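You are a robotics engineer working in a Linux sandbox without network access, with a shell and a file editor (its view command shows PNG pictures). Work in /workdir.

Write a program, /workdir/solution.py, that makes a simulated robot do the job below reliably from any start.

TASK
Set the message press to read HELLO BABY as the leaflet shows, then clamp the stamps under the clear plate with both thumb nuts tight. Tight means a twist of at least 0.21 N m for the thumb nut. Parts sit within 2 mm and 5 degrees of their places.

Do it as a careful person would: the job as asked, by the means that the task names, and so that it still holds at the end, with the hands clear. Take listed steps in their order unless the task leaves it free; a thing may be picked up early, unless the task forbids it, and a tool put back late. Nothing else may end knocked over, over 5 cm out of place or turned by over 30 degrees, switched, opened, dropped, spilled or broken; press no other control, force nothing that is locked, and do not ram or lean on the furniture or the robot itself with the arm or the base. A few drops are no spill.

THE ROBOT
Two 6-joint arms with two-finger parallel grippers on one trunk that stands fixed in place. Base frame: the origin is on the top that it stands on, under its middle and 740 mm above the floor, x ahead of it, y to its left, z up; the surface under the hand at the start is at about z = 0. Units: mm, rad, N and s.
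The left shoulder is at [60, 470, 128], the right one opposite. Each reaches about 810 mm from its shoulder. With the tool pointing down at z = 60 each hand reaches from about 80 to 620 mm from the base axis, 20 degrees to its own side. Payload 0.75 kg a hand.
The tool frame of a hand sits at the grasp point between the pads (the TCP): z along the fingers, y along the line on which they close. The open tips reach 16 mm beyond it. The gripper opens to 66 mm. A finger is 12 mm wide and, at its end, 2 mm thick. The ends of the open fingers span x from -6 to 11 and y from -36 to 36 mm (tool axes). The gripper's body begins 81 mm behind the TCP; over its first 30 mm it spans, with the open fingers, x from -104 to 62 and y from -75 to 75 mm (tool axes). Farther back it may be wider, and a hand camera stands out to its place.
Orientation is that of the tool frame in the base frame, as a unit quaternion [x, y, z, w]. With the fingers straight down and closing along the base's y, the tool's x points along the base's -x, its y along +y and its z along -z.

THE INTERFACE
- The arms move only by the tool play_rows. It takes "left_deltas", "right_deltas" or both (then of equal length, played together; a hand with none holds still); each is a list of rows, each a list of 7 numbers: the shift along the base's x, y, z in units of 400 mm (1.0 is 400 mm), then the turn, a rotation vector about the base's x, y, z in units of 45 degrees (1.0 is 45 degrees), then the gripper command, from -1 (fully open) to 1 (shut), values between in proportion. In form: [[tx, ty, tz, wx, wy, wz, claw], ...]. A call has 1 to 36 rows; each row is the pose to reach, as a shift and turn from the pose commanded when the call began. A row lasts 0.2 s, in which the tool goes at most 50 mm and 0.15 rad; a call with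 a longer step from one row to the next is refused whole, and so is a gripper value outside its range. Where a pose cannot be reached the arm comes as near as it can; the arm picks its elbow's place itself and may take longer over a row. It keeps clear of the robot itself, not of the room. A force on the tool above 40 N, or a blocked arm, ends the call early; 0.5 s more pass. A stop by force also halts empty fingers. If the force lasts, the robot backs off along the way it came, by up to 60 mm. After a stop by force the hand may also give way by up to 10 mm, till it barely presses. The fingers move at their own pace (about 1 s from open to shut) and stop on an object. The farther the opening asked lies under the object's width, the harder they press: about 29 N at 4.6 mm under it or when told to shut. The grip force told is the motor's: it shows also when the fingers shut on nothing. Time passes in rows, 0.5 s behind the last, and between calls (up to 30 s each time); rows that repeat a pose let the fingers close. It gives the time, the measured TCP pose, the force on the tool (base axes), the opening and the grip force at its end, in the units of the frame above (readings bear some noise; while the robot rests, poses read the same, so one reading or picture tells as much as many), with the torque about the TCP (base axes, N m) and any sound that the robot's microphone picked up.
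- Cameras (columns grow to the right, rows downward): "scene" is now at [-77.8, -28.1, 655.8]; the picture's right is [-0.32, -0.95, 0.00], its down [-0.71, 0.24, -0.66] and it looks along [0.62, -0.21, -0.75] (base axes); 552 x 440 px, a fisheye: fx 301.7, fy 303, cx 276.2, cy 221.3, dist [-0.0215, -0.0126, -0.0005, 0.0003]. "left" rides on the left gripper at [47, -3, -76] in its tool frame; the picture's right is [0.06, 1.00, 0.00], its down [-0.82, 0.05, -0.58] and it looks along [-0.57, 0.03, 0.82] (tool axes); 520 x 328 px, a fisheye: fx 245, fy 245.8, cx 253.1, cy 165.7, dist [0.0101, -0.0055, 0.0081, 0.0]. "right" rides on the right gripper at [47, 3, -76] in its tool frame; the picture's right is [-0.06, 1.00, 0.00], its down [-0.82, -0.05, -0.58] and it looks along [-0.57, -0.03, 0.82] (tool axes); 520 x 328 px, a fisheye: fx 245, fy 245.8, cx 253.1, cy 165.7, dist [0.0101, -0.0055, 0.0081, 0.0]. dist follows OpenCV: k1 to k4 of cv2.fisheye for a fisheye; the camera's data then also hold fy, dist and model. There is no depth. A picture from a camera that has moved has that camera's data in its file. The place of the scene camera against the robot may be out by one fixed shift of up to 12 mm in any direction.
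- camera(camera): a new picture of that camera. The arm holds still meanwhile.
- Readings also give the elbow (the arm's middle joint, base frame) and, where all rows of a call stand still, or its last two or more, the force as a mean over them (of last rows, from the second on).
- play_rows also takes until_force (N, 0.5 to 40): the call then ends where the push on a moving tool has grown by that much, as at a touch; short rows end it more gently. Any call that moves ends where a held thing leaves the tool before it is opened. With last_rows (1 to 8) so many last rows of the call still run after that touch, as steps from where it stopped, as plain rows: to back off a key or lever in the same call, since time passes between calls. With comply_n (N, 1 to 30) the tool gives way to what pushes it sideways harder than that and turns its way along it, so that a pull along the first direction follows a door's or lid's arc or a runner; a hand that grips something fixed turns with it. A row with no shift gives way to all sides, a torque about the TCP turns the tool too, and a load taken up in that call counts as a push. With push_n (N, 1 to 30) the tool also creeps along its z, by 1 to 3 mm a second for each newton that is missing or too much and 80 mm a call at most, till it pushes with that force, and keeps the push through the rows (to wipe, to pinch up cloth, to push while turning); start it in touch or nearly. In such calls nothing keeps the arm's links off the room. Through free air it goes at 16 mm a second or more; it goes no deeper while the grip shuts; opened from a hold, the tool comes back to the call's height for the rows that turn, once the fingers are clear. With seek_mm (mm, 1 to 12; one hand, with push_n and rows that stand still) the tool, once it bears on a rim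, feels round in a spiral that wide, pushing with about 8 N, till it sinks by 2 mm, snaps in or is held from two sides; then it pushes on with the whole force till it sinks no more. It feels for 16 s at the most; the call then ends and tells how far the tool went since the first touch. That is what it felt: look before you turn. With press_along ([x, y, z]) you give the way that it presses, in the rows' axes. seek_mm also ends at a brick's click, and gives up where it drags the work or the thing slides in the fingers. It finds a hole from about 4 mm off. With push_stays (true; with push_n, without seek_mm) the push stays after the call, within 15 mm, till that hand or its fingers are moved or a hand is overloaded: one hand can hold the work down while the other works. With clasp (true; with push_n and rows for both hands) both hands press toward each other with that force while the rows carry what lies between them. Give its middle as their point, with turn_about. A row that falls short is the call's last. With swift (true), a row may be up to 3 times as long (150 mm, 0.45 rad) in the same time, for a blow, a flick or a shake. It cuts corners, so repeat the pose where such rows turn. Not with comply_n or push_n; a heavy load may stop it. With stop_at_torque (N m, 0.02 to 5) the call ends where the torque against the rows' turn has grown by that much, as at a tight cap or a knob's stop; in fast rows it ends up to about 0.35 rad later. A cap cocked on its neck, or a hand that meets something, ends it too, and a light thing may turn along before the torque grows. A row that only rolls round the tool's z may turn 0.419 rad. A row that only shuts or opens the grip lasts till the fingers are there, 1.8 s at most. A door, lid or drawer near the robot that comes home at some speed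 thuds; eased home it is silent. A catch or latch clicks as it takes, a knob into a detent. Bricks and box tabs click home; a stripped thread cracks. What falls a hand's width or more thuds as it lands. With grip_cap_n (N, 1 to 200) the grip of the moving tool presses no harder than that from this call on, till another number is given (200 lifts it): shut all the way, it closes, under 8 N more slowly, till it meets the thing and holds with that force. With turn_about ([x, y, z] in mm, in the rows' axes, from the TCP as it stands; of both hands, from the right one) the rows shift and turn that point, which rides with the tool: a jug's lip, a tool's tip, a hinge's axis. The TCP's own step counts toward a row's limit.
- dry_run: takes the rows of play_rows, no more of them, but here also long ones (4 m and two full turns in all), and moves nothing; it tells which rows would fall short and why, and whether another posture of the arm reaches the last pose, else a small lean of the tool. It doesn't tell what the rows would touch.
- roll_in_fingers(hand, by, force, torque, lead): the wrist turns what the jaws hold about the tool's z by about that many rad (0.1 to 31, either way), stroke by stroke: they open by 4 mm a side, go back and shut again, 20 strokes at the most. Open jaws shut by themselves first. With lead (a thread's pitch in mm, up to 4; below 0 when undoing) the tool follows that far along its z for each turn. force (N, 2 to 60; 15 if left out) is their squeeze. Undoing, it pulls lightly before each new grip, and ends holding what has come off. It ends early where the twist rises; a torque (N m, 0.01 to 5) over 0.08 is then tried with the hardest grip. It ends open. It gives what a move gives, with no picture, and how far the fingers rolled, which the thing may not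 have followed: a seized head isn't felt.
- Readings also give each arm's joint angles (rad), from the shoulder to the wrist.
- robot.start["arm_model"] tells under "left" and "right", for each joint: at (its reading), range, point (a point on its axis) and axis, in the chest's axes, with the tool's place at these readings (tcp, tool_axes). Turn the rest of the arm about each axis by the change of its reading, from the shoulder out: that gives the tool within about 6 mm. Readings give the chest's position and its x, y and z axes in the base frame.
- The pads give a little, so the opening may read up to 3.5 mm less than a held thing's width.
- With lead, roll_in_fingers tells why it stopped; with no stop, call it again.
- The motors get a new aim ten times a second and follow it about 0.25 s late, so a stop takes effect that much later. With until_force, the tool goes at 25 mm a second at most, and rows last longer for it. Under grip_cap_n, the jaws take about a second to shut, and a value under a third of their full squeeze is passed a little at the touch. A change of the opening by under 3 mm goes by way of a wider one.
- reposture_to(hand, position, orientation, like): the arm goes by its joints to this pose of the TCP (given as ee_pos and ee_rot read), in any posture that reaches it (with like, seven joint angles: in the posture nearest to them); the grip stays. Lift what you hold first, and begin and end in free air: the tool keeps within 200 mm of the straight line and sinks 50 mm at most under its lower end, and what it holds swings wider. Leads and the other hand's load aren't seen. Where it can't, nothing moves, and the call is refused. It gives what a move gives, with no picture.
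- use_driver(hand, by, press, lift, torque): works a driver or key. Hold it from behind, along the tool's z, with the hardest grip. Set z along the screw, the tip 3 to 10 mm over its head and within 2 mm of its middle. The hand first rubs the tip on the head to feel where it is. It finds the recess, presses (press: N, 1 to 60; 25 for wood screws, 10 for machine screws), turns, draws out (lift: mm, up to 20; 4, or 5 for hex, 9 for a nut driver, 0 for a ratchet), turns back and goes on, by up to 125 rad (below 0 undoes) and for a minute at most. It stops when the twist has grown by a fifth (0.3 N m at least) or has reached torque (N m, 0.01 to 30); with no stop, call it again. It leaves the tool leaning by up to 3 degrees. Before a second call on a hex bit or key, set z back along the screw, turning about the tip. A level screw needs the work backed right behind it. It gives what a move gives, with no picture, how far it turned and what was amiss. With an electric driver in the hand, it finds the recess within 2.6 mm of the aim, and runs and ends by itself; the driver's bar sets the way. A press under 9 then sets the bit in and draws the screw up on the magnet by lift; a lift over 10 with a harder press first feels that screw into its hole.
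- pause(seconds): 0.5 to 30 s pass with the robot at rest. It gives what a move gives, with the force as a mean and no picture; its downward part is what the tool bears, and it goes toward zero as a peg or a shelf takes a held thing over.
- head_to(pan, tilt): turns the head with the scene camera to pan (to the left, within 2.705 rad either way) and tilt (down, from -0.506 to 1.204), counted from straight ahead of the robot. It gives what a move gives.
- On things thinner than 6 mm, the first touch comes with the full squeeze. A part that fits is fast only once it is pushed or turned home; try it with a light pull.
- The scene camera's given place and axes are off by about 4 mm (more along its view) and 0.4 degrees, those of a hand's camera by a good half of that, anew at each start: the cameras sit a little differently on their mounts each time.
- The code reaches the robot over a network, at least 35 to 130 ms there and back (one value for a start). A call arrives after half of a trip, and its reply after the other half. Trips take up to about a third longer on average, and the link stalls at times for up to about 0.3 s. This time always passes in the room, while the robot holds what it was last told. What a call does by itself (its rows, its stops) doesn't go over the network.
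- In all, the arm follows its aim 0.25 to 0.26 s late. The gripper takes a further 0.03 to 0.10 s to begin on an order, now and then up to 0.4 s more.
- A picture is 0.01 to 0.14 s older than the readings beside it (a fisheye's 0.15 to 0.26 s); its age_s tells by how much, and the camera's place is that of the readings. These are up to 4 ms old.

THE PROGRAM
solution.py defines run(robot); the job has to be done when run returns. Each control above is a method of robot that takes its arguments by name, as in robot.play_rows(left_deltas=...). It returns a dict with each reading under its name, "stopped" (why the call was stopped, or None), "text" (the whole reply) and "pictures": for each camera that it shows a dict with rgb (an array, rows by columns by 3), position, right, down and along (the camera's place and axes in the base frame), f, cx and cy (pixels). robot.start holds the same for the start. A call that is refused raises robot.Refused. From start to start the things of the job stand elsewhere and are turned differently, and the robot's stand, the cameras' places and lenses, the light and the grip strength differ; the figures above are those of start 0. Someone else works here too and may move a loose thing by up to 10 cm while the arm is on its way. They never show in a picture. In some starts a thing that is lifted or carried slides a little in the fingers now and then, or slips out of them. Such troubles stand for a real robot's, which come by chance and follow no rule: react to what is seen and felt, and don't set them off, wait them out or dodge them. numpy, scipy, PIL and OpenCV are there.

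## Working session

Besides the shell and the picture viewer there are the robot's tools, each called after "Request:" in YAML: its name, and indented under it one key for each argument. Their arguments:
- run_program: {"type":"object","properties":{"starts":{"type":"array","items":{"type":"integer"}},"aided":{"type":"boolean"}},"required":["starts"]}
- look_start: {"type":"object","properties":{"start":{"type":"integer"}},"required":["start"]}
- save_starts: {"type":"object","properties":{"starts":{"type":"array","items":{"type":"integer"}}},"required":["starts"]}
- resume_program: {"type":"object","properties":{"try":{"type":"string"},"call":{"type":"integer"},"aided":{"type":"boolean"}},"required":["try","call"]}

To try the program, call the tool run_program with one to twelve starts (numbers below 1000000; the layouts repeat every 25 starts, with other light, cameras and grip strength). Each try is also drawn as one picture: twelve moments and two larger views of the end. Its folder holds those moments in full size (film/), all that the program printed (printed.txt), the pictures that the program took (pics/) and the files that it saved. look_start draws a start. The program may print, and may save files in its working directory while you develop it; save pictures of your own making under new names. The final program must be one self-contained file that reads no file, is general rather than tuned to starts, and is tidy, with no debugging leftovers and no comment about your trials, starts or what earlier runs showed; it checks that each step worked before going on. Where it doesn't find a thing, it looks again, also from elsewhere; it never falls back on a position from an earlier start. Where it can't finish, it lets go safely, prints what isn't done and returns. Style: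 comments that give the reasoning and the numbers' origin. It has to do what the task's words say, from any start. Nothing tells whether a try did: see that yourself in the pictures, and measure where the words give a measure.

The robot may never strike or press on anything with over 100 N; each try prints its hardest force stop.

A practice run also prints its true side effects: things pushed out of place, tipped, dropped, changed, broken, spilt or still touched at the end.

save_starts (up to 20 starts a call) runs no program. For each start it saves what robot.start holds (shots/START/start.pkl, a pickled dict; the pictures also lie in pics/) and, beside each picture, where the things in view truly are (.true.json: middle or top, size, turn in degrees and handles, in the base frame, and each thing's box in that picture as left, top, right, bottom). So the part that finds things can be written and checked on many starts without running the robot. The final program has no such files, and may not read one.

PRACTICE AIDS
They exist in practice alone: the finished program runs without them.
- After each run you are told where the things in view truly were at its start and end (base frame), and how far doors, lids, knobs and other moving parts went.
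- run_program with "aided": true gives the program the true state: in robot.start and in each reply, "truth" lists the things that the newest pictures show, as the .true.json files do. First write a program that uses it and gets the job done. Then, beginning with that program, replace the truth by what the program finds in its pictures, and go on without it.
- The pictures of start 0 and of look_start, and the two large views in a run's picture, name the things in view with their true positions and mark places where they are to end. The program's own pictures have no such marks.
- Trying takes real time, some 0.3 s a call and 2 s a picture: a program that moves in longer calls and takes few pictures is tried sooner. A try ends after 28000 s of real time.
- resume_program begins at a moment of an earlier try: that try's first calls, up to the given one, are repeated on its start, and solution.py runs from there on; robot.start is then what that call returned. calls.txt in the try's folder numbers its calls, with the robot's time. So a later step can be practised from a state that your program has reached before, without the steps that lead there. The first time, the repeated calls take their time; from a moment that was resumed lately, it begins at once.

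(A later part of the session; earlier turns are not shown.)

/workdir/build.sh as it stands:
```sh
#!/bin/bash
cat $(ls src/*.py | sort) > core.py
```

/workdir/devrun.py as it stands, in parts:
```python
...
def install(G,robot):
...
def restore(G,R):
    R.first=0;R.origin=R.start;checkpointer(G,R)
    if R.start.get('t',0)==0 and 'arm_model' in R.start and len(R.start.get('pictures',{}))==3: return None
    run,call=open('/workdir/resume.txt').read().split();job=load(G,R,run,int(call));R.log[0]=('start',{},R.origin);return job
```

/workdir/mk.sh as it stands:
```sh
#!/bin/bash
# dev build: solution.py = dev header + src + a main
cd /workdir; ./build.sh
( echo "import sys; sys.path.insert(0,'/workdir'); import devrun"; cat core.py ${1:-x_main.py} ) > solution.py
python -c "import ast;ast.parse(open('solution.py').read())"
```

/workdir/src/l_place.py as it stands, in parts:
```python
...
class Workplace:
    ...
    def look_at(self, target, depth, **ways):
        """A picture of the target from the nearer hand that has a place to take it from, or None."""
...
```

Request:
run_program:
  starts: [50,51,52,54,55,56,57,62,63,64]
  aided: true

```text
start 50: the program ran to its end; ended at 1547 s after 896 calls; force stops 0; side effects: none; picture: runs/021_start50/film.png
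truly, at the start (base frame, mm): letter b stamp middle [380.0, 38.0, 11.0], turned -23.0 degrees; letter o stamp middle [370.0, -45.0, 12.0], turned -19.0 degrees; letter y stamp middle [420.0, -79.0, 11.0], turned 75.0 degrees; letter l stamp middle [80.0, 79.0, 11.0], turned -13.0 degrees; letter a stamp middle [478.0, 152.0, 11.0], turned 36.0 degrees; letter e stamp middle [463.0, -173.0, 11.0], turned 138.0 degrees; letter l stamp middle [386.0, -210.0, 11.0], turned 56.0 degrees; letter h stamp middle [203.0, -487.0, 11.0], turned -114.0 degrees; letter b stamp middle [179.0, -151.0, 11.0], turned 93.0 degrees; clamp plate middle [250.0, 292.0, 18.0], turned -10.0 degrees; thumb nut middle [427.0, -324.0, 8.0], turned -52.0 degrees; thumb nut middle [470.0, -422.0, 8.0], turned 123.0 degrees; letter f stamp middle [258.0, 57.0, 15.0], turned -90.0 degrees; press frame middle [295.0, -130.0, 28.0], turned -90.0 degrees; letter r stamp middle [312.0, -317.0, 15.0], turned -90.0 degrees; letter v stamp middle [258.0, -365.0, 15.0], turned -90.0 degrees
truly, at the end (base frame, mm): letter b stamp middle [273.0, -143.0, 22.0], turned -90.0 degrees; letter o stamp middle [317.0, -182.0, 22.0], turned 90.0 degrees; letter y stamp middle [272.0, -169.0, 22.0], turned -91.0 degrees; letter l stamp middle [317.0, -156.0, 22.0], turned -90.0 degrees; letter a stamp middle [273.0, -117.0, 22.0], turned -90.0 degrees; letter e stamp middle [317.0, -105.0, 22.0], turned -90.0 degrees; letter l stamp middle [317.0, -131.0, 22.0], turned -90.0 degrees; letter h stamp middle [317.0, -79.0, 22.0], turned -90.0 degrees; letter b stamp middle [273.0, -92.0, 22.0], turned -90.0 degrees; clamp plate middle [295.0, -130.0, 51.0], turned 89.0 degrees; thumb nut middle [295.0,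 -46.0, 46.0], turned 7.0 degrees; thumb nut middle [294.0, -214.0, 46.0], turned 141.0 degrees; letter v stamp middle [258.0, -365.0, 15.0], turned -90.0 degrees; letter r stamp middle [312.0, -317.0, 15.0], turned -90.0 degrees; press frame middle [295.0, -130.0, 28.0], turned -90.0 degrees
(dropped stamp L [ 305. -123.   91.] )
the arm was stopped: the held thing left
the fingers closed to 0.0 mm at the stamp
the stamp is no longer where it was
the fingers closed to 0.0 mm at the stamp
the stamp L is not seen in its place
the stamp L is no longer where it was
the stamp E is no longer where it was
the fingers find no room at the stamp
the fingers find no room at the stamp
the stamp L is no longer where it was
the stamp is no longer where it was
the fingers find no room at the stamp
the stamp L is no longer where it was
the stamp is no longer where it was
the stamp is no longer where it was
(dropped plate [157. 108. 103.] )
the arm was stopped: the held thing left
the nut at y = 84 withstands 0.41 N m
the nut at y = -84 withstands 0.49 N m
the nut at y = -84 withstands 0.41 N m
the nut at y = 84 withstands 0.39 N m
DONE

start 51: the program ran to its end; ended at 1625 s after 763 calls; force stops 0; side effects: none; picture: runs/021_start51/film.png
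truly, at the start (base frame, mm): letter b stamp middle [147.0, 184.0, 11.0], turned 147.0 degrees; letter o stamp middle [464.0, -83.0, 11.0], turned 81.0 degrees; letter y stamp middle [479.0, 82.0, 11.0], turned -96.0 degrees; letter l stamp middle [109.0, 87.0, 11.0], turned -92.0 degrees; letter a stamp middle [457.0, -30.0, 11.0], turned 83.0 degrees; letter e stamp middle [181.0, -379.0, 11.0], turned 116.0 degrees; letter l stamp middle [141.0, -245.0, 11.0], turned 64.0 degrees; letter h stamp middle [456.0, -125.0, 11.0], turned -103.0 degrees; letter b stamp middle [404.0, -381.0, 11.0], turned 76.0 degrees; clamp plate middle [470.0, 205.0, 18.0], turned 6.0 degrees; thumb nut middle [387.0, -316.0, 8.0], turned 130.0 degrees; thumb nut middle [408.0, -213.0, 8.0], turned 55.0 degrees; press frame middle [295.0, -130.0, 28.0], turned -90.0 degrees; letter r stamp middle [312.0, -317.0, 15.0], turned -90.0 degrees; letter f stamp middle [258.0, 57.0, 15.0], turned -90.0 degrees; letter v stamp middle [258.0, -365.0, 15.0], turned -90.0 degrees
truly, at the end (base frame, mm): letter b stamp middle [273.0, -143.0, 22.0], turned -90.0 degrees; letter o stamp middle [318.0, -181.0, 22.0], turned 90.0 degrees; letter y stamp middle [273.0, -168.0, 22.0], turned -90.0 degrees; letter l stamp middle [318.0, -129.0, 22.0], turned -90.0 degrees; letter a stamp middle [274.0, -117.0, 22.0], turned -90.0 degrees; letter e stamp middle [318.0, -104.0, 22.0], turned -90.0 degrees; letter l stamp middle [318.0, -155.0, 22.0], turned -90.0 degrees; letter h stamp middle [318.0, -79.0, 22.0], turned -90.0 degrees; letter b stamp middle [273.0, -91.0, 22.0], turned -90.0 degrees; clamp plate middle [303.0, 91.0, 38.0], turned -45.0 degrees; thumb nut middle [387.0, -316.0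, 8.0], turned 130.0 degrees; thumb nut middle [408.0, -213.0, 8.0], turned 55.0 degrees; letter v stamp middle [258.0, -365.0, 15.0], turned -90.0 degrees; letter r stamp middle [312.0, -317.0, 15.0], turned -90.0 degrees; press frame middle [295.0, -130.0, 28.0], turned -90.0 degrees
(dropped plate [316.  84. 105.] )
the arm was stopped: the held thing left
the right arm was stopped: out of reach
the right arm was stopped: out of reach
the right arm was stopped: out of reach
not done: no plate  was found

start 52: the program ran to its end; ended at 1026 s after 567 calls; force stops 0; side effects: none; picture: runs/021_start52/film.png
truly, at the start (base frame, mm): letter b stamp middle [253.0, 43.0, 11.0], turned 154.0 degrees; letter o stamp middle [270.0, 110.0, 11.0], turned 128.0 degrees; letter y stamp middle [327.0, 42.0, 11.0], turned -104.0 degrees; letter l stamp middle [254.0, 319.0, 11.0], turned 106.0 degrees; letter a stamp middle [20.0, 180.0, 11.0], turned 8.0 degrees; letter e stamp middle [368.0, -304.0, 11.0], turned -128.0 degrees; letter l stamp middle [259.0, -58.0, 11.0], turned 119.0 degrees; letter h stamp middle [-77.0, -162.0, 11.0], turned -31.0 degrees; letter b stamp middle [294.0, -115.0, 11.0], turned 172.0 degrees; clamp plate middle [330.0, 245.0, 18.0], turned 90.0 degrees; thumb nut middle [-15.0, -135.0, 8.0], turned 33.0 degrees; thumb nut middle [323.0, -40.0, 8.0], turned 26.0 degrees; letter f stamp middle [108.0, 157.0, 15.0], turned -90.0 degrees; letter r stamp middle [162.0, -217.0, 15.0], turned -90.0 degrees; letter v stamp middle [108.0, -265.0, 15.0], turned -90.0 degrees; leaflet middle [512.0, -85.0, 133.0], turned -89.0 degrees
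truly, at the end (base frame, mm): letter b stamp middle [123.0, 8.0, 22.0], turned -90.0 degrees; letter o stamp middle [167.0, -82.0, 22.0], turned -90.0 degrees; letter y stamp middle [123.0, -69.0, 22.0], turned -90.0 degrees; letter l stamp middle [167.0, -56.0, 22.0], turned -90.0 degrees; letter a stamp middle [123.0, -18.0, 22.0], turned -90.0 degrees; letter e stamp middle [167.0, -5.0, 22.0], turned -90.0 degrees; letter l stamp middle [167.0, -31.0, 22.0], turned -90.0 degrees; letter h stamp middle [167.0, 21.0, 22.0], turned -90.0 degrees; letter b stamp middle [123.0, -43.0, 22.0], turned -90.0 degrees; clamp plate middle [144.0, -30.0, 51.0], turned 90.0 degrees; thumb nut middle [145.0, -114.0, 46.0], turned -86.0 degrees; thumb nut middle [145.0, 54.0, 46.0], turned 143.0 degrees; letter v stamp middle [108.0, -265.0, 15.0], turned -90.0 degrees; letter r stamp middle [162.0, -217.0, 15.0], turned -90.0 degrees; letter f stamp middle [108.0, 157.0, 15.0], turned -90.0 degrees
(dropped plate [175.   4.  98.] )
the arm was stopped: the held thing left
the nut at y = 84 withstands 0.42 N m
the nut at y = -84 withstands 0.40 N m
the nut at y = -84 withstands 0.46 N m
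the nut at y = 84 withstands 0.43 N m
DONE

start 54: the program ran to its end; ended at 1218 s after 720 calls; force stops 0; side effects: none; picture: runs/021_start54/film.png
truly, at the start (base frame, mm): letter b stamp middle [423.0, -48.0, 11.0], turned -116.0 degrees; letter o stamp middle [416.0, -172.0, 11.0], turned 34.0 degrees; letter y stamp middle [75.0, 70.0, 11.0], turned -4.0 degrees; letter l stamp middle [252.0, 217.0, 11.0], turned -156.0 degrees; letter a stamp middle [483.0, 33.0, 11.0], turned -13.0 degrees; letter e stamp middle [283.0, 10.0, 11.0], turned -139.0 degrees; letter l stamp middle [487.0, -229.0, 11.0], turned -123.0 degrees; letter h stamp middle [128.0, -204.0, 11.0], turned 60.0 degrees; letter b stamp middle [234.0, -487.0, 11.0], turned -151.0 degrees; clamp plate middle [405.0, 119.0, 18.0], turned -85.0 degrees; thumb nut middle [497.0, -85.0, 8.0], turned -93.0 degrees; thumb nut middle [194.0, -288.0, 8.0], turned -105.0 degrees; press frame middle [295.0, -130.0, 28.0], turned -90.0 degrees; letter f stamp middle [258.0, 57.0, 15.0], turned -90.0 degrees; letter r stamp middle [312.0, -317.0, 15.0], turned -90.0 degrees; letter v stamp middle [258.0, -365.0, 15.0], turned -90.0 degrees
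truly, at the end (base frame, mm): letter b stamp middle [273.0, -91.0, 22.0], turned -90.0 degrees; letter o stamp middle [317.0, -181.0, 22.0], turned -90.0 degrees; letter y stamp middle [273.0, -168.0, 22.0], turned -90.0 degrees; letter l stamp middle [317.0, -156.0, 22.0], turned -90.0 degrees; letter a stamp middle [273.0, -117.0, 22.0], turned -90.0 degrees; letter e stamp middle [317.0, -105.0, 22.0], turned -90.0 degrees; letter l stamp middle [317.0, -130.0, 22.0], turned -90.0 degrees; letter h stamp middle [317.0, -79.0, 22.0], turned 90.0 degrees; letter b stamp middle [273.0, -143.0, 22.0], turned -91.0 degrees; clamp plate middle [295.0, -129.0, 51.0], turned -90.0 degrees; thumb nut middle [294.0, -214.0, 46.0], turned 92.0 degrees; thumb nut middle [296.0, -46.0, 46.0], turned 177.0 degrees; letter v stamp middle [258.0, -365.0, 15.0], turned -90.0 degrees; letter r stamp middle [312.0, -317.0, 15.0], turned -90.0 degrees; press frame middle [295.0, -130.0, 28.0], turned -90.0 degrees
(dropped stamp O [ 329. -182.   94.] )
the arm was stopped: the held thing left
(dropped stamp B [ 268. -198.   93.] )
the arm was stopped: the held thing left
(dropped plate [408. 115. 101.] )
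the arm was stopped: the held thing left
(dropped plate [186. -67. 101.] )
the arm was stopped: the held thing left
the nut at y = 84 withstands 0.36 N m
the nut at y = -84 withstands 0.47 N m
the nut at y = -84 withstands 0.51 N m
the nut at y = 84 withstands 0.40 N m
DONE

start 55: the program ran to its end; ended at 1023 s after 567 calls; force stops 0; side effects: none; picture: runs/021_start55/film.png
truly, at the start (base frame, mm): letter b stamp middle [1.0, 284.0, 11.0], turned -5.0 degrees; letter o stamp middle [119.0, 344.0, 11.0], turned 42.0 degrees; letter y stamp middle [249.0, 399.0, 11.0], turned 118.0 degrees; letter l stamp middle [294.0, 345.0, 11.0], turned 98.0 degrees; letter a stamp middle [316.0, -51.0, 11.0], turned 61.0 degrees; letter e stamp middle [307.0, -234.0, 11.0], turned 175.0 degrees; letter l stamp middle [201.0, -122.0, 11.0], turned 120.0 degrees; letter h stamp middle [405.0, -90.0, 11.0], turned -39.0 degrees; letter b stamp middle [3.0, -177.0, 11.0], turned -25.0 degrees; clamp plate middle [316.0, 184.0, 18.0], turned -90.0 degrees; thumb nut middle [79.0, -16.0, 8.0], turned -171.0 degrees; thumb nut middle [287.0, -175.0, 8.0], turned -142.0 degrees; letter f stamp middle [158.0, 207.0, 15.0], turned -90.0 degrees; letter v stamp middle [158.0, -215.0, 15.0], turned -90.0 degrees; letter r stamp middle [212.0, -167.0, 15.0], turned -90.0 degrees; press frame middle [195.0, 20.0, 28.0], turned -90.0 degrees
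truly, at the end (base frame, mm): letter b stamp middle [173.0, 58.0, 22.0], turned -90.0 degrees; letter o stamp middle [216.0, -31.0, 22.0], turned 90.0 degrees; letter y stamp middle [172.0, -19.0, 22.0], turned -89.0 degrees; letter l stamp middle [216.0, -6.0, 22.0], turned -90.0 degrees; letter a stamp middle [173.0, 33.0, 22.0], turned -90.0 degrees; letter e stamp middle [216.0, 46.0, 22.0], turned -90.0 degrees; letter l stamp middle [216.0, 20.0, 22.0], turned -90.0 degrees; letter h stamp middle [216.0, 71.0, 22.0], turned -90.0 degrees; letter b stamp middle [172.0, 7.0, 22.0], turned -90.0 degrees; clamp plate middle [195.0, 19.0, 51.0], turned -90.0 degrees; thumb nut middle [194.0, -64.0, 46.0], turned -130.0 degrees; thumb nut middle [195.0, 104.0, 46.0], turned -81.0 degrees; letter v stamp middle [158.0, -215.0, 15.0], turned -90.0 degrees; letter f stamp middle [158.0, 207.0, 15.0], turned -90.0 degrees; letter r stamp middle [212.0, -167.0, 15.0], turned -90.0 degrees
the nut at y = 84 withstands 0.41 N m
the nut at y = -84 withstands 0.48 N m
the nut at y = -84 withstands 0.42 N m
the nut at y = 84 withstands 0.41 N m
DONE

start 56: the program ran to its end; ended at 791 s after 436 calls; force stops 0; side effects: none; picture: runs/021_start56/film.png
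truly, at the start (base frame, mm): letter b stamp middle [176.0, 272.0, 11.0], turned 82.0 degrees; letter o stamp middle [402.0, -35.0, 11.0], turned 129.0 degrees; letter y stamp middle [265.0, 250.0, 11.0], turned -133.0 degrees; letter l stamp middle [92.0, 59.0, 11.0], turned -87.0 degrees; letter a stamp middle [454.0, -74.0, 11.0], turned 61.0 degrees; letter e stamp middle [469.0, -371.0, 11.0], turned 165.0 degrees; letter l stamp middle [410.0, -343.0, 11.0], turned 171.0 degrees; letter h stamp middle [485.0, -426.0, 11.0], turned 72.0 degrees; letter b stamp middle [407.0, -274.0, 11.0], turned -77.0 degrees; clamp plate middle [556.0, 132.0, 18.0], turned 172.0 degrees; thumb nut middle [484.0, -181.0, 8.0], turned -106.0 degrees; thumb nut middle [403.0, -105.0, 8.0], turned -175.0 degrees; press frame middle [295.0, -130.0, 28.0], turned -90.0 degrees; letter f stamp middle [258.0, 57.0, 15.0], turned -90.0 degrees; letter r stamp middle [312.0, -317.0, 15.0], turned -90.0 degrees; letter v stamp middle [258.0, -365.0, 15.0], turned -90.0 degrees
truly, at the end (base frame, mm): letter b stamp middle [273.0, -143.0, 22.0], turned -90.0 degrees; letter o stamp middle [317.0, -182.0, 22.0], turned 90.0 degrees; letter y stamp middle [273.0, -169.0, 22.0], turned -90.0 degrees; letter l stamp middle [317.0, -156.0, 22.0], turned -90.0 degrees; letter a stamp middle [273.0, -118.0, 22.0], turned -90.0 degrees; letter e stamp middle [317.0, -105.0, 22.0], turned -90.0 degrees; letter l stamp middle [317.0, -131.0, 22.0], turned -90.0 degrees; letter h stamp middle [317.0, -79.0, 22.0], turned 90.0 degrees; letter b stamp middle [273.0, -92.0, 22.0], turned -90.0 degrees; clamp plate middle [295.0, -131.0, 51.0], turned 90.0 degrees; thumb nut middle [484.0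, -181.0, 8.0], turned -106.0 degrees; thumb nut middle [403.0, -105.0, 8.0], turned -175.0 degrees; letter v stamp middle [258.0, -365.0, 15.0], turned -90.0 degrees; letter r stamp middle [312.0, -317.0, 15.0], turned -90.0 degrees; press frame middle [295.0, -130.0, 28.0], turned -90.0 degrees
(dropped plate [ 291. -125.  102.] )
the arm was stopped: the held thing left
not done: no plate  was found

start 57: the program ran to its end; ended at 787 s after 473 calls; force stops 0; side effects: none; picture: runs/021_start57/film.png
truly, at the start (base frame, mm): letter b stamp middle [386.0, 44.0, 11.0], turned -100.0 degrees; letter o stamp middle [175.0, 37.0, 11.0], turned 100.0 degrees; letter y stamp middle [80.0, 86.0, 11.0], turned -115.0 degrees; letter l stamp middle [287.0, 237.0, 11.0], turned 80.0 degrees; letter a stamp middle [438.0, -89.0, 11.0], turned 67.0 degrees; letter e stamp middle [408.0, -223.0, 11.0], turned 75.0 degrees; letter l stamp middle [415.0, -367.0, 11.0], turned 131.0 degrees; letter h stamp middle [495.0, -348.0, 11.0], turned 120.0 degrees; letter b stamp middle [224.0, -485.0, 11.0], turned -123.0 degrees; clamp plate middle [438.0, 194.0, 18.0], turned -87.0 degrees; thumb nut middle [418.0, -19.0, 8.0], turned -123.0 degrees; thumb nut middle [171.0, -319.0, 8.0], turned -95.0 degrees; press frame middle [295.0, -130.0, 28.0], turned -90.0 degrees; letter f stamp middle [258.0, 57.0, 15.0], turned -90.0 degrees; letter r stamp middle [312.0, -317.0, 15.0], turned -90.0 degrees; letter v stamp middle [258.0, -365.0, 15.0], turned -90.0 degrees
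truly, at the end (base frame, mm): letter b stamp middle [272.0, -92.0, 22.0], turned -90.0 degrees; letter o stamp middle [316.0, -182.0, 22.0], turned 90.0 degrees; letter y stamp middle [80.0, 86.0, 11.0], turned -115.0 degrees; letter l stamp middle [317.0, -156.0, 22.0], turned -90.0 degrees; letter a stamp middle [273.0, -118.0, 22.0], turned -90.0 degrees; letter e stamp middle [317.0, -105.0, 22.0], turned -90.0 degrees; letter l stamp middle [316.0, -131.0, 22.0], turned -90.0 degrees; letter h stamp middle [316.0, -79.0, 22.0], turned -90.0 degrees; letter b stamp middle [283.0, -168.0, 35.0], turned -111.0 degrees; clamp plate middle [438.0, 194.0, 18.0], turned -87.0 degrees; thumb nut middle [418.0, -19.0, 8.0], turned -123.0 degrees; thumb nut middle [171.0, -319.0, 8.0], turned -95.0 degrees; letter v stamp middle [258.0, -365.0, 15.0], turned -90.0 degrees; letter r stamp middle [312.0, -317.0, 15.0], turned -90.0 degrees; press frame middle [295.0, -131.0, 28.0], turned -90.0 degrees
the stamp B is no longer where it was
(dropped stamp B [ 269. -167.   96.] )
the arm was stopped: the held thing left
the stamp is no longer where it was
not done: no stamp B was found

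start 62: the program ran to its end; ended at 839 s after 455 calls; force stops 0; side effects: none; picture: runs/021_start62/film.png
truly, at the start (base frame, mm): letter b stamp middle [169.0, 235.0, 11.0], turned 3.0 degrees; letter o stamp middle [258.0, 105.0, 15.0], turned -90.0 degrees; letter y stamp middle [148.0, 95.0, 11.0], turned 122.0 degrees; letter l stamp middle [440.0, 59.0, 11.0], turned -95.0 degrees; letter a stamp middle [400.0, -218.0, 11.0], turned 158.0 degrees; letter e stamp middle [372.0, -454.0, 11.0], turned 6.0 degrees; letter l stamp middle [326.0, -272.0, 11.0], turned -58.0 degrees; letter h stamp middle [387.0, -346.0, 11.0], turned 67.0 degrees; letter b stamp middle [179.0, -326.0, 11.0], turned -171.0 degrees; clamp plate middle [398.0, 196.0, 18.0], turned 98.0 degrees; thumb nut middle [122.0, -150.0, 8.0], turned 91.0 degrees; thumb nut middle [450.0, -43.0, 8.0], turned -74.0 degrees; press frame middle [295.0, -130.0, 28.0], turned -90.0 degrees; letter f stamp middle [258.0, 57.0, 15.0], turned -90.0 degrees; letter r stamp middle [312.0, -317.0, 15.0], turned -90.0 degrees; leaflet middle [632.0, -55.0, 133.0], turned -89.0 degrees
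truly, at the end (base frame, mm): letter b stamp middle [273.0, -144.0, 22.0], turned -90.0 degrees; letter o stamp middle [317.0, -182.0, 22.0], turned -90.0 degrees; letter y stamp middle [273.0, -169.0, 22.0], turned -90.0 degrees; letter l stamp middle [317.0, -156.0, 22.0], turned -90.0 degrees; letter a stamp middle [273.0, -118.0, 22.0], turned -90.0 degrees; letter e stamp middle [317.0, -105.0, 22.0], turned -90.0 degrees; letter l stamp middle [317.0, -130.0, 22.0], turned -90.0 degrees; letter h stamp middle [316.0, -79.0, 22.0], turned 90.0 degrees; letter b stamp middle [273.0, -92.0, 22.0], turned -90.0 degrees; clamp plate middle [294.0, 104.0, 39.0], turned 105.0 degrees; thumb nut middle [122.0, -150.0, 8.0], turned 91.0 degrees; thumb nut middle [450.0, -43.0, 8.0], turned -74.0 degrees; letter v stamp middle [258.0, -365.0, 15.0], turned -90.0 degrees; letter r stamp middle [312.0, -317.0, 15.0], turned -90.0 degrees; press frame middle [295.0, -131.0, 28.0], turned -90.0 degrees
the stamp B is no longer where it was
(dropped plate [290. 106. 104.] )
the arm was stopped: the held thing left
not done: no plate  was found

start 63: the program ran to its end; ended at 690 s after 369 calls; force stops 0; side effects: none; picture: runs/021_start63/film.png
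truly, at the start (base frame, mm): letter b stamp middle [183.0, 320.0, 11.0], turned -104.0 degrees; letter o stamp middle [146.0, 4.0, 11.0], turned -68.0 degrees; letter y stamp middle [397.0, 30.0, 11.0], turned 67.0 degrees; letter l stamp middle [93.0, 130.0, 11.0], turned -147.0 degrees; letter a stamp middle [175.0, 226.0, 11.0], turned -68.0 degrees; letter e stamp middle [386.0, -369.0, 11.0], turned -138.0 degrees; letter l stamp middle [276.0, -401.0, 11.0], turned 1.0 degrees; letter h stamp middle [401.0, -319.0, 11.0], turned 115.0 degrees; letter b stamp middle [430.0, -83.0, 11.0], turned 68.0 degrees; clamp plate middle [480.0, 176.0, 18.0], turned 16.0 degrees; thumb nut middle [144.0, -72.0, 8.0], turned 8.0 degrees; thumb nut middle [435.0, -256.0, 8.0], turned -141.0 degrees; press frame middle [295.0, -30.0, 28.0], turned -90.0 degrees; letter r stamp middle [312.0, -217.0, 15.0], turned -90.0 degrees; letter v stamp middle [258.0, -265.0, 15.0], turned -90.0 degrees; letter f stamp middle [258.0, 157.0, 15.0], turned -90.0 degrees
truly, at the end (base frame, mm): letter b stamp middle [272.0, -42.0, 22.0], turned -90.0 degrees; letter o stamp middle [317.0, -81.0, 22.0], turned -90.0 degrees; letter y stamp middle [273.0, -68.0, 22.0], turned -90.0 degrees; letter l stamp middle [317.0, -56.0, 22.0], turned -90.0 degrees; letter a stamp middle [272.0, -17.0, 22.0], turned -90.0 degrees; letter e stamp middle [316.0, -4.0, 22.0], turned -90.0 degrees; letter l stamp middle [317.0, -30.0, 22.0], turned -90.0 degrees; letter h stamp middle [316.0, 21.0, 22.0], turned 90.0 degrees; letter b stamp middle [272.0, 8.0, 22.0], turned -90.0 degrees; clamp plate middle [305.0, -30.0, 63.0], turned 91.0 degrees; thumb nut middle [144.0, -72.0, 8.0], turned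 8.0 degrees; thumb nut middle [435.0, -256.0, 8.0], turned -141.0 degrees; letter v stamp middle [258.0, -265.0, 15.0], turned -90.0 degrees; letter r stamp middle [312.0, -217.0, 15.0], turned -90.0 degrees; letter f stamp middle [258.0, 157.0, 15.0], turned -90.0 degrees
(dropped plate [304. -21. 101.] )
the arm was stopped: the held thing left
not done: no plate  was found

start 64: the program ran to its end; ended at 1008 s after 622 calls; force stops 0; side effects: none; picture: runs/021_start64/film.png
truly, at the start (base frame, mm): letter b stamp middle [462.0, 43.0, 11.0], turned -115.0 degrees; letter o stamp middle [383.0, 104.0, 11.0], turned 125.0 degrees; letter y stamp middle [355.0, 36.0, 11.0], turned -46.0 degrees; letter l stamp middle [420.0, -131.0, 11.0], turned -113.0 degrees; letter a stamp middle [442.0, -58.0, 11.0], turned 111.0 degrees; letter e stamp middle [475.0, -381.0, 11.0], turned -59.0 degrees; letter l stamp middle [140.0, -259.0, 11.0], turned 129.0 degrees; letter h stamp middle [475.0, -130.0, 11.0], turned 89.0 degrees; letter b stamp middle [374.0, -92.0, 11.0], turned -165.0 degrees; clamp plate middle [220.0, 237.0, 18.0], turned -159.0 degrees; thumb nut middle [476.0, -450.0, 8.0], turned 2.0 degrees; thumb nut middle [405.0, -503.0, 8.0], turned -130.0 degrees; letter f stamp middle [258.0, 57.0, 15.0], turned -90.0 degrees; press frame middle [295.0, -130.0, 28.0], turned -90.0 degrees; letter r stamp middle [312.0, -317.0, 15.0], turned -90.0 degrees; letter v stamp middle [258.0, -365.0, 15.0], turned -90.0 degrees
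truly, at the end (base frame, mm): letter b stamp middle [273.0, -143.0, 22.0], turned -90.0 degrees; letter o stamp middle [317.0, -182.0, 22.0], turned 90.0 degrees; letter y stamp middle [273.0, -169.0, 22.0], turned -90.0 degrees; letter l stamp middle [317.0, -130.0, 22.0], turned -90.0 degrees; letter a stamp middle [273.0, -117.0, 22.0], turned -90.0 degrees; letter e stamp middle [317.0, -105.0, 22.0], turned -90.0 degrees; letter l stamp middle [317.0, -156.0, 22.0], turned -90.0 degrees; letter h stamp middle [317.0, -79.0, 22.0], turned 90.0 degrees; letter b stamp middle [273.0, -92.0, 22.0], turned -90.0 degrees; clamp plate middle [295.0, -130.0, 51.0], turned -90.0 degrees; thumb nut middle [295.0, -46.0, 46.0], turned -45.0 degrees; thumb nut middle [294.0, -214.0, 46.0], turned -177.0 degrees; letter v stamp middle [258.0, -365.0, 15.0], turned -90.0 degrees; letter r stamp middle [312.0, -317.0, 15.0], turned -90.0 degrees; press frame middle [295.0, -130.0, 28.0], turned -90.0 degrees
(dropped stamp L [ 235. -207.   91.] )
the arm was stopped: the held thing left
(dropped stamp O [191. -41.  92.] )
the arm was stopped: the held thing left
(dropped plate [202. 202. 103.] )
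the arm was stopped: the held thing left
(dropped plate [146.  89. 102.] )
the arm was stopped: the held thing left
the nut at y = 84 withstands 0.45 N m
the nut at y = -84 withstands 0.46 N m
the nut at y = -84 withstands 0.41 N m
the nut at y = 84 withstands 0.45 N m
DONE
```

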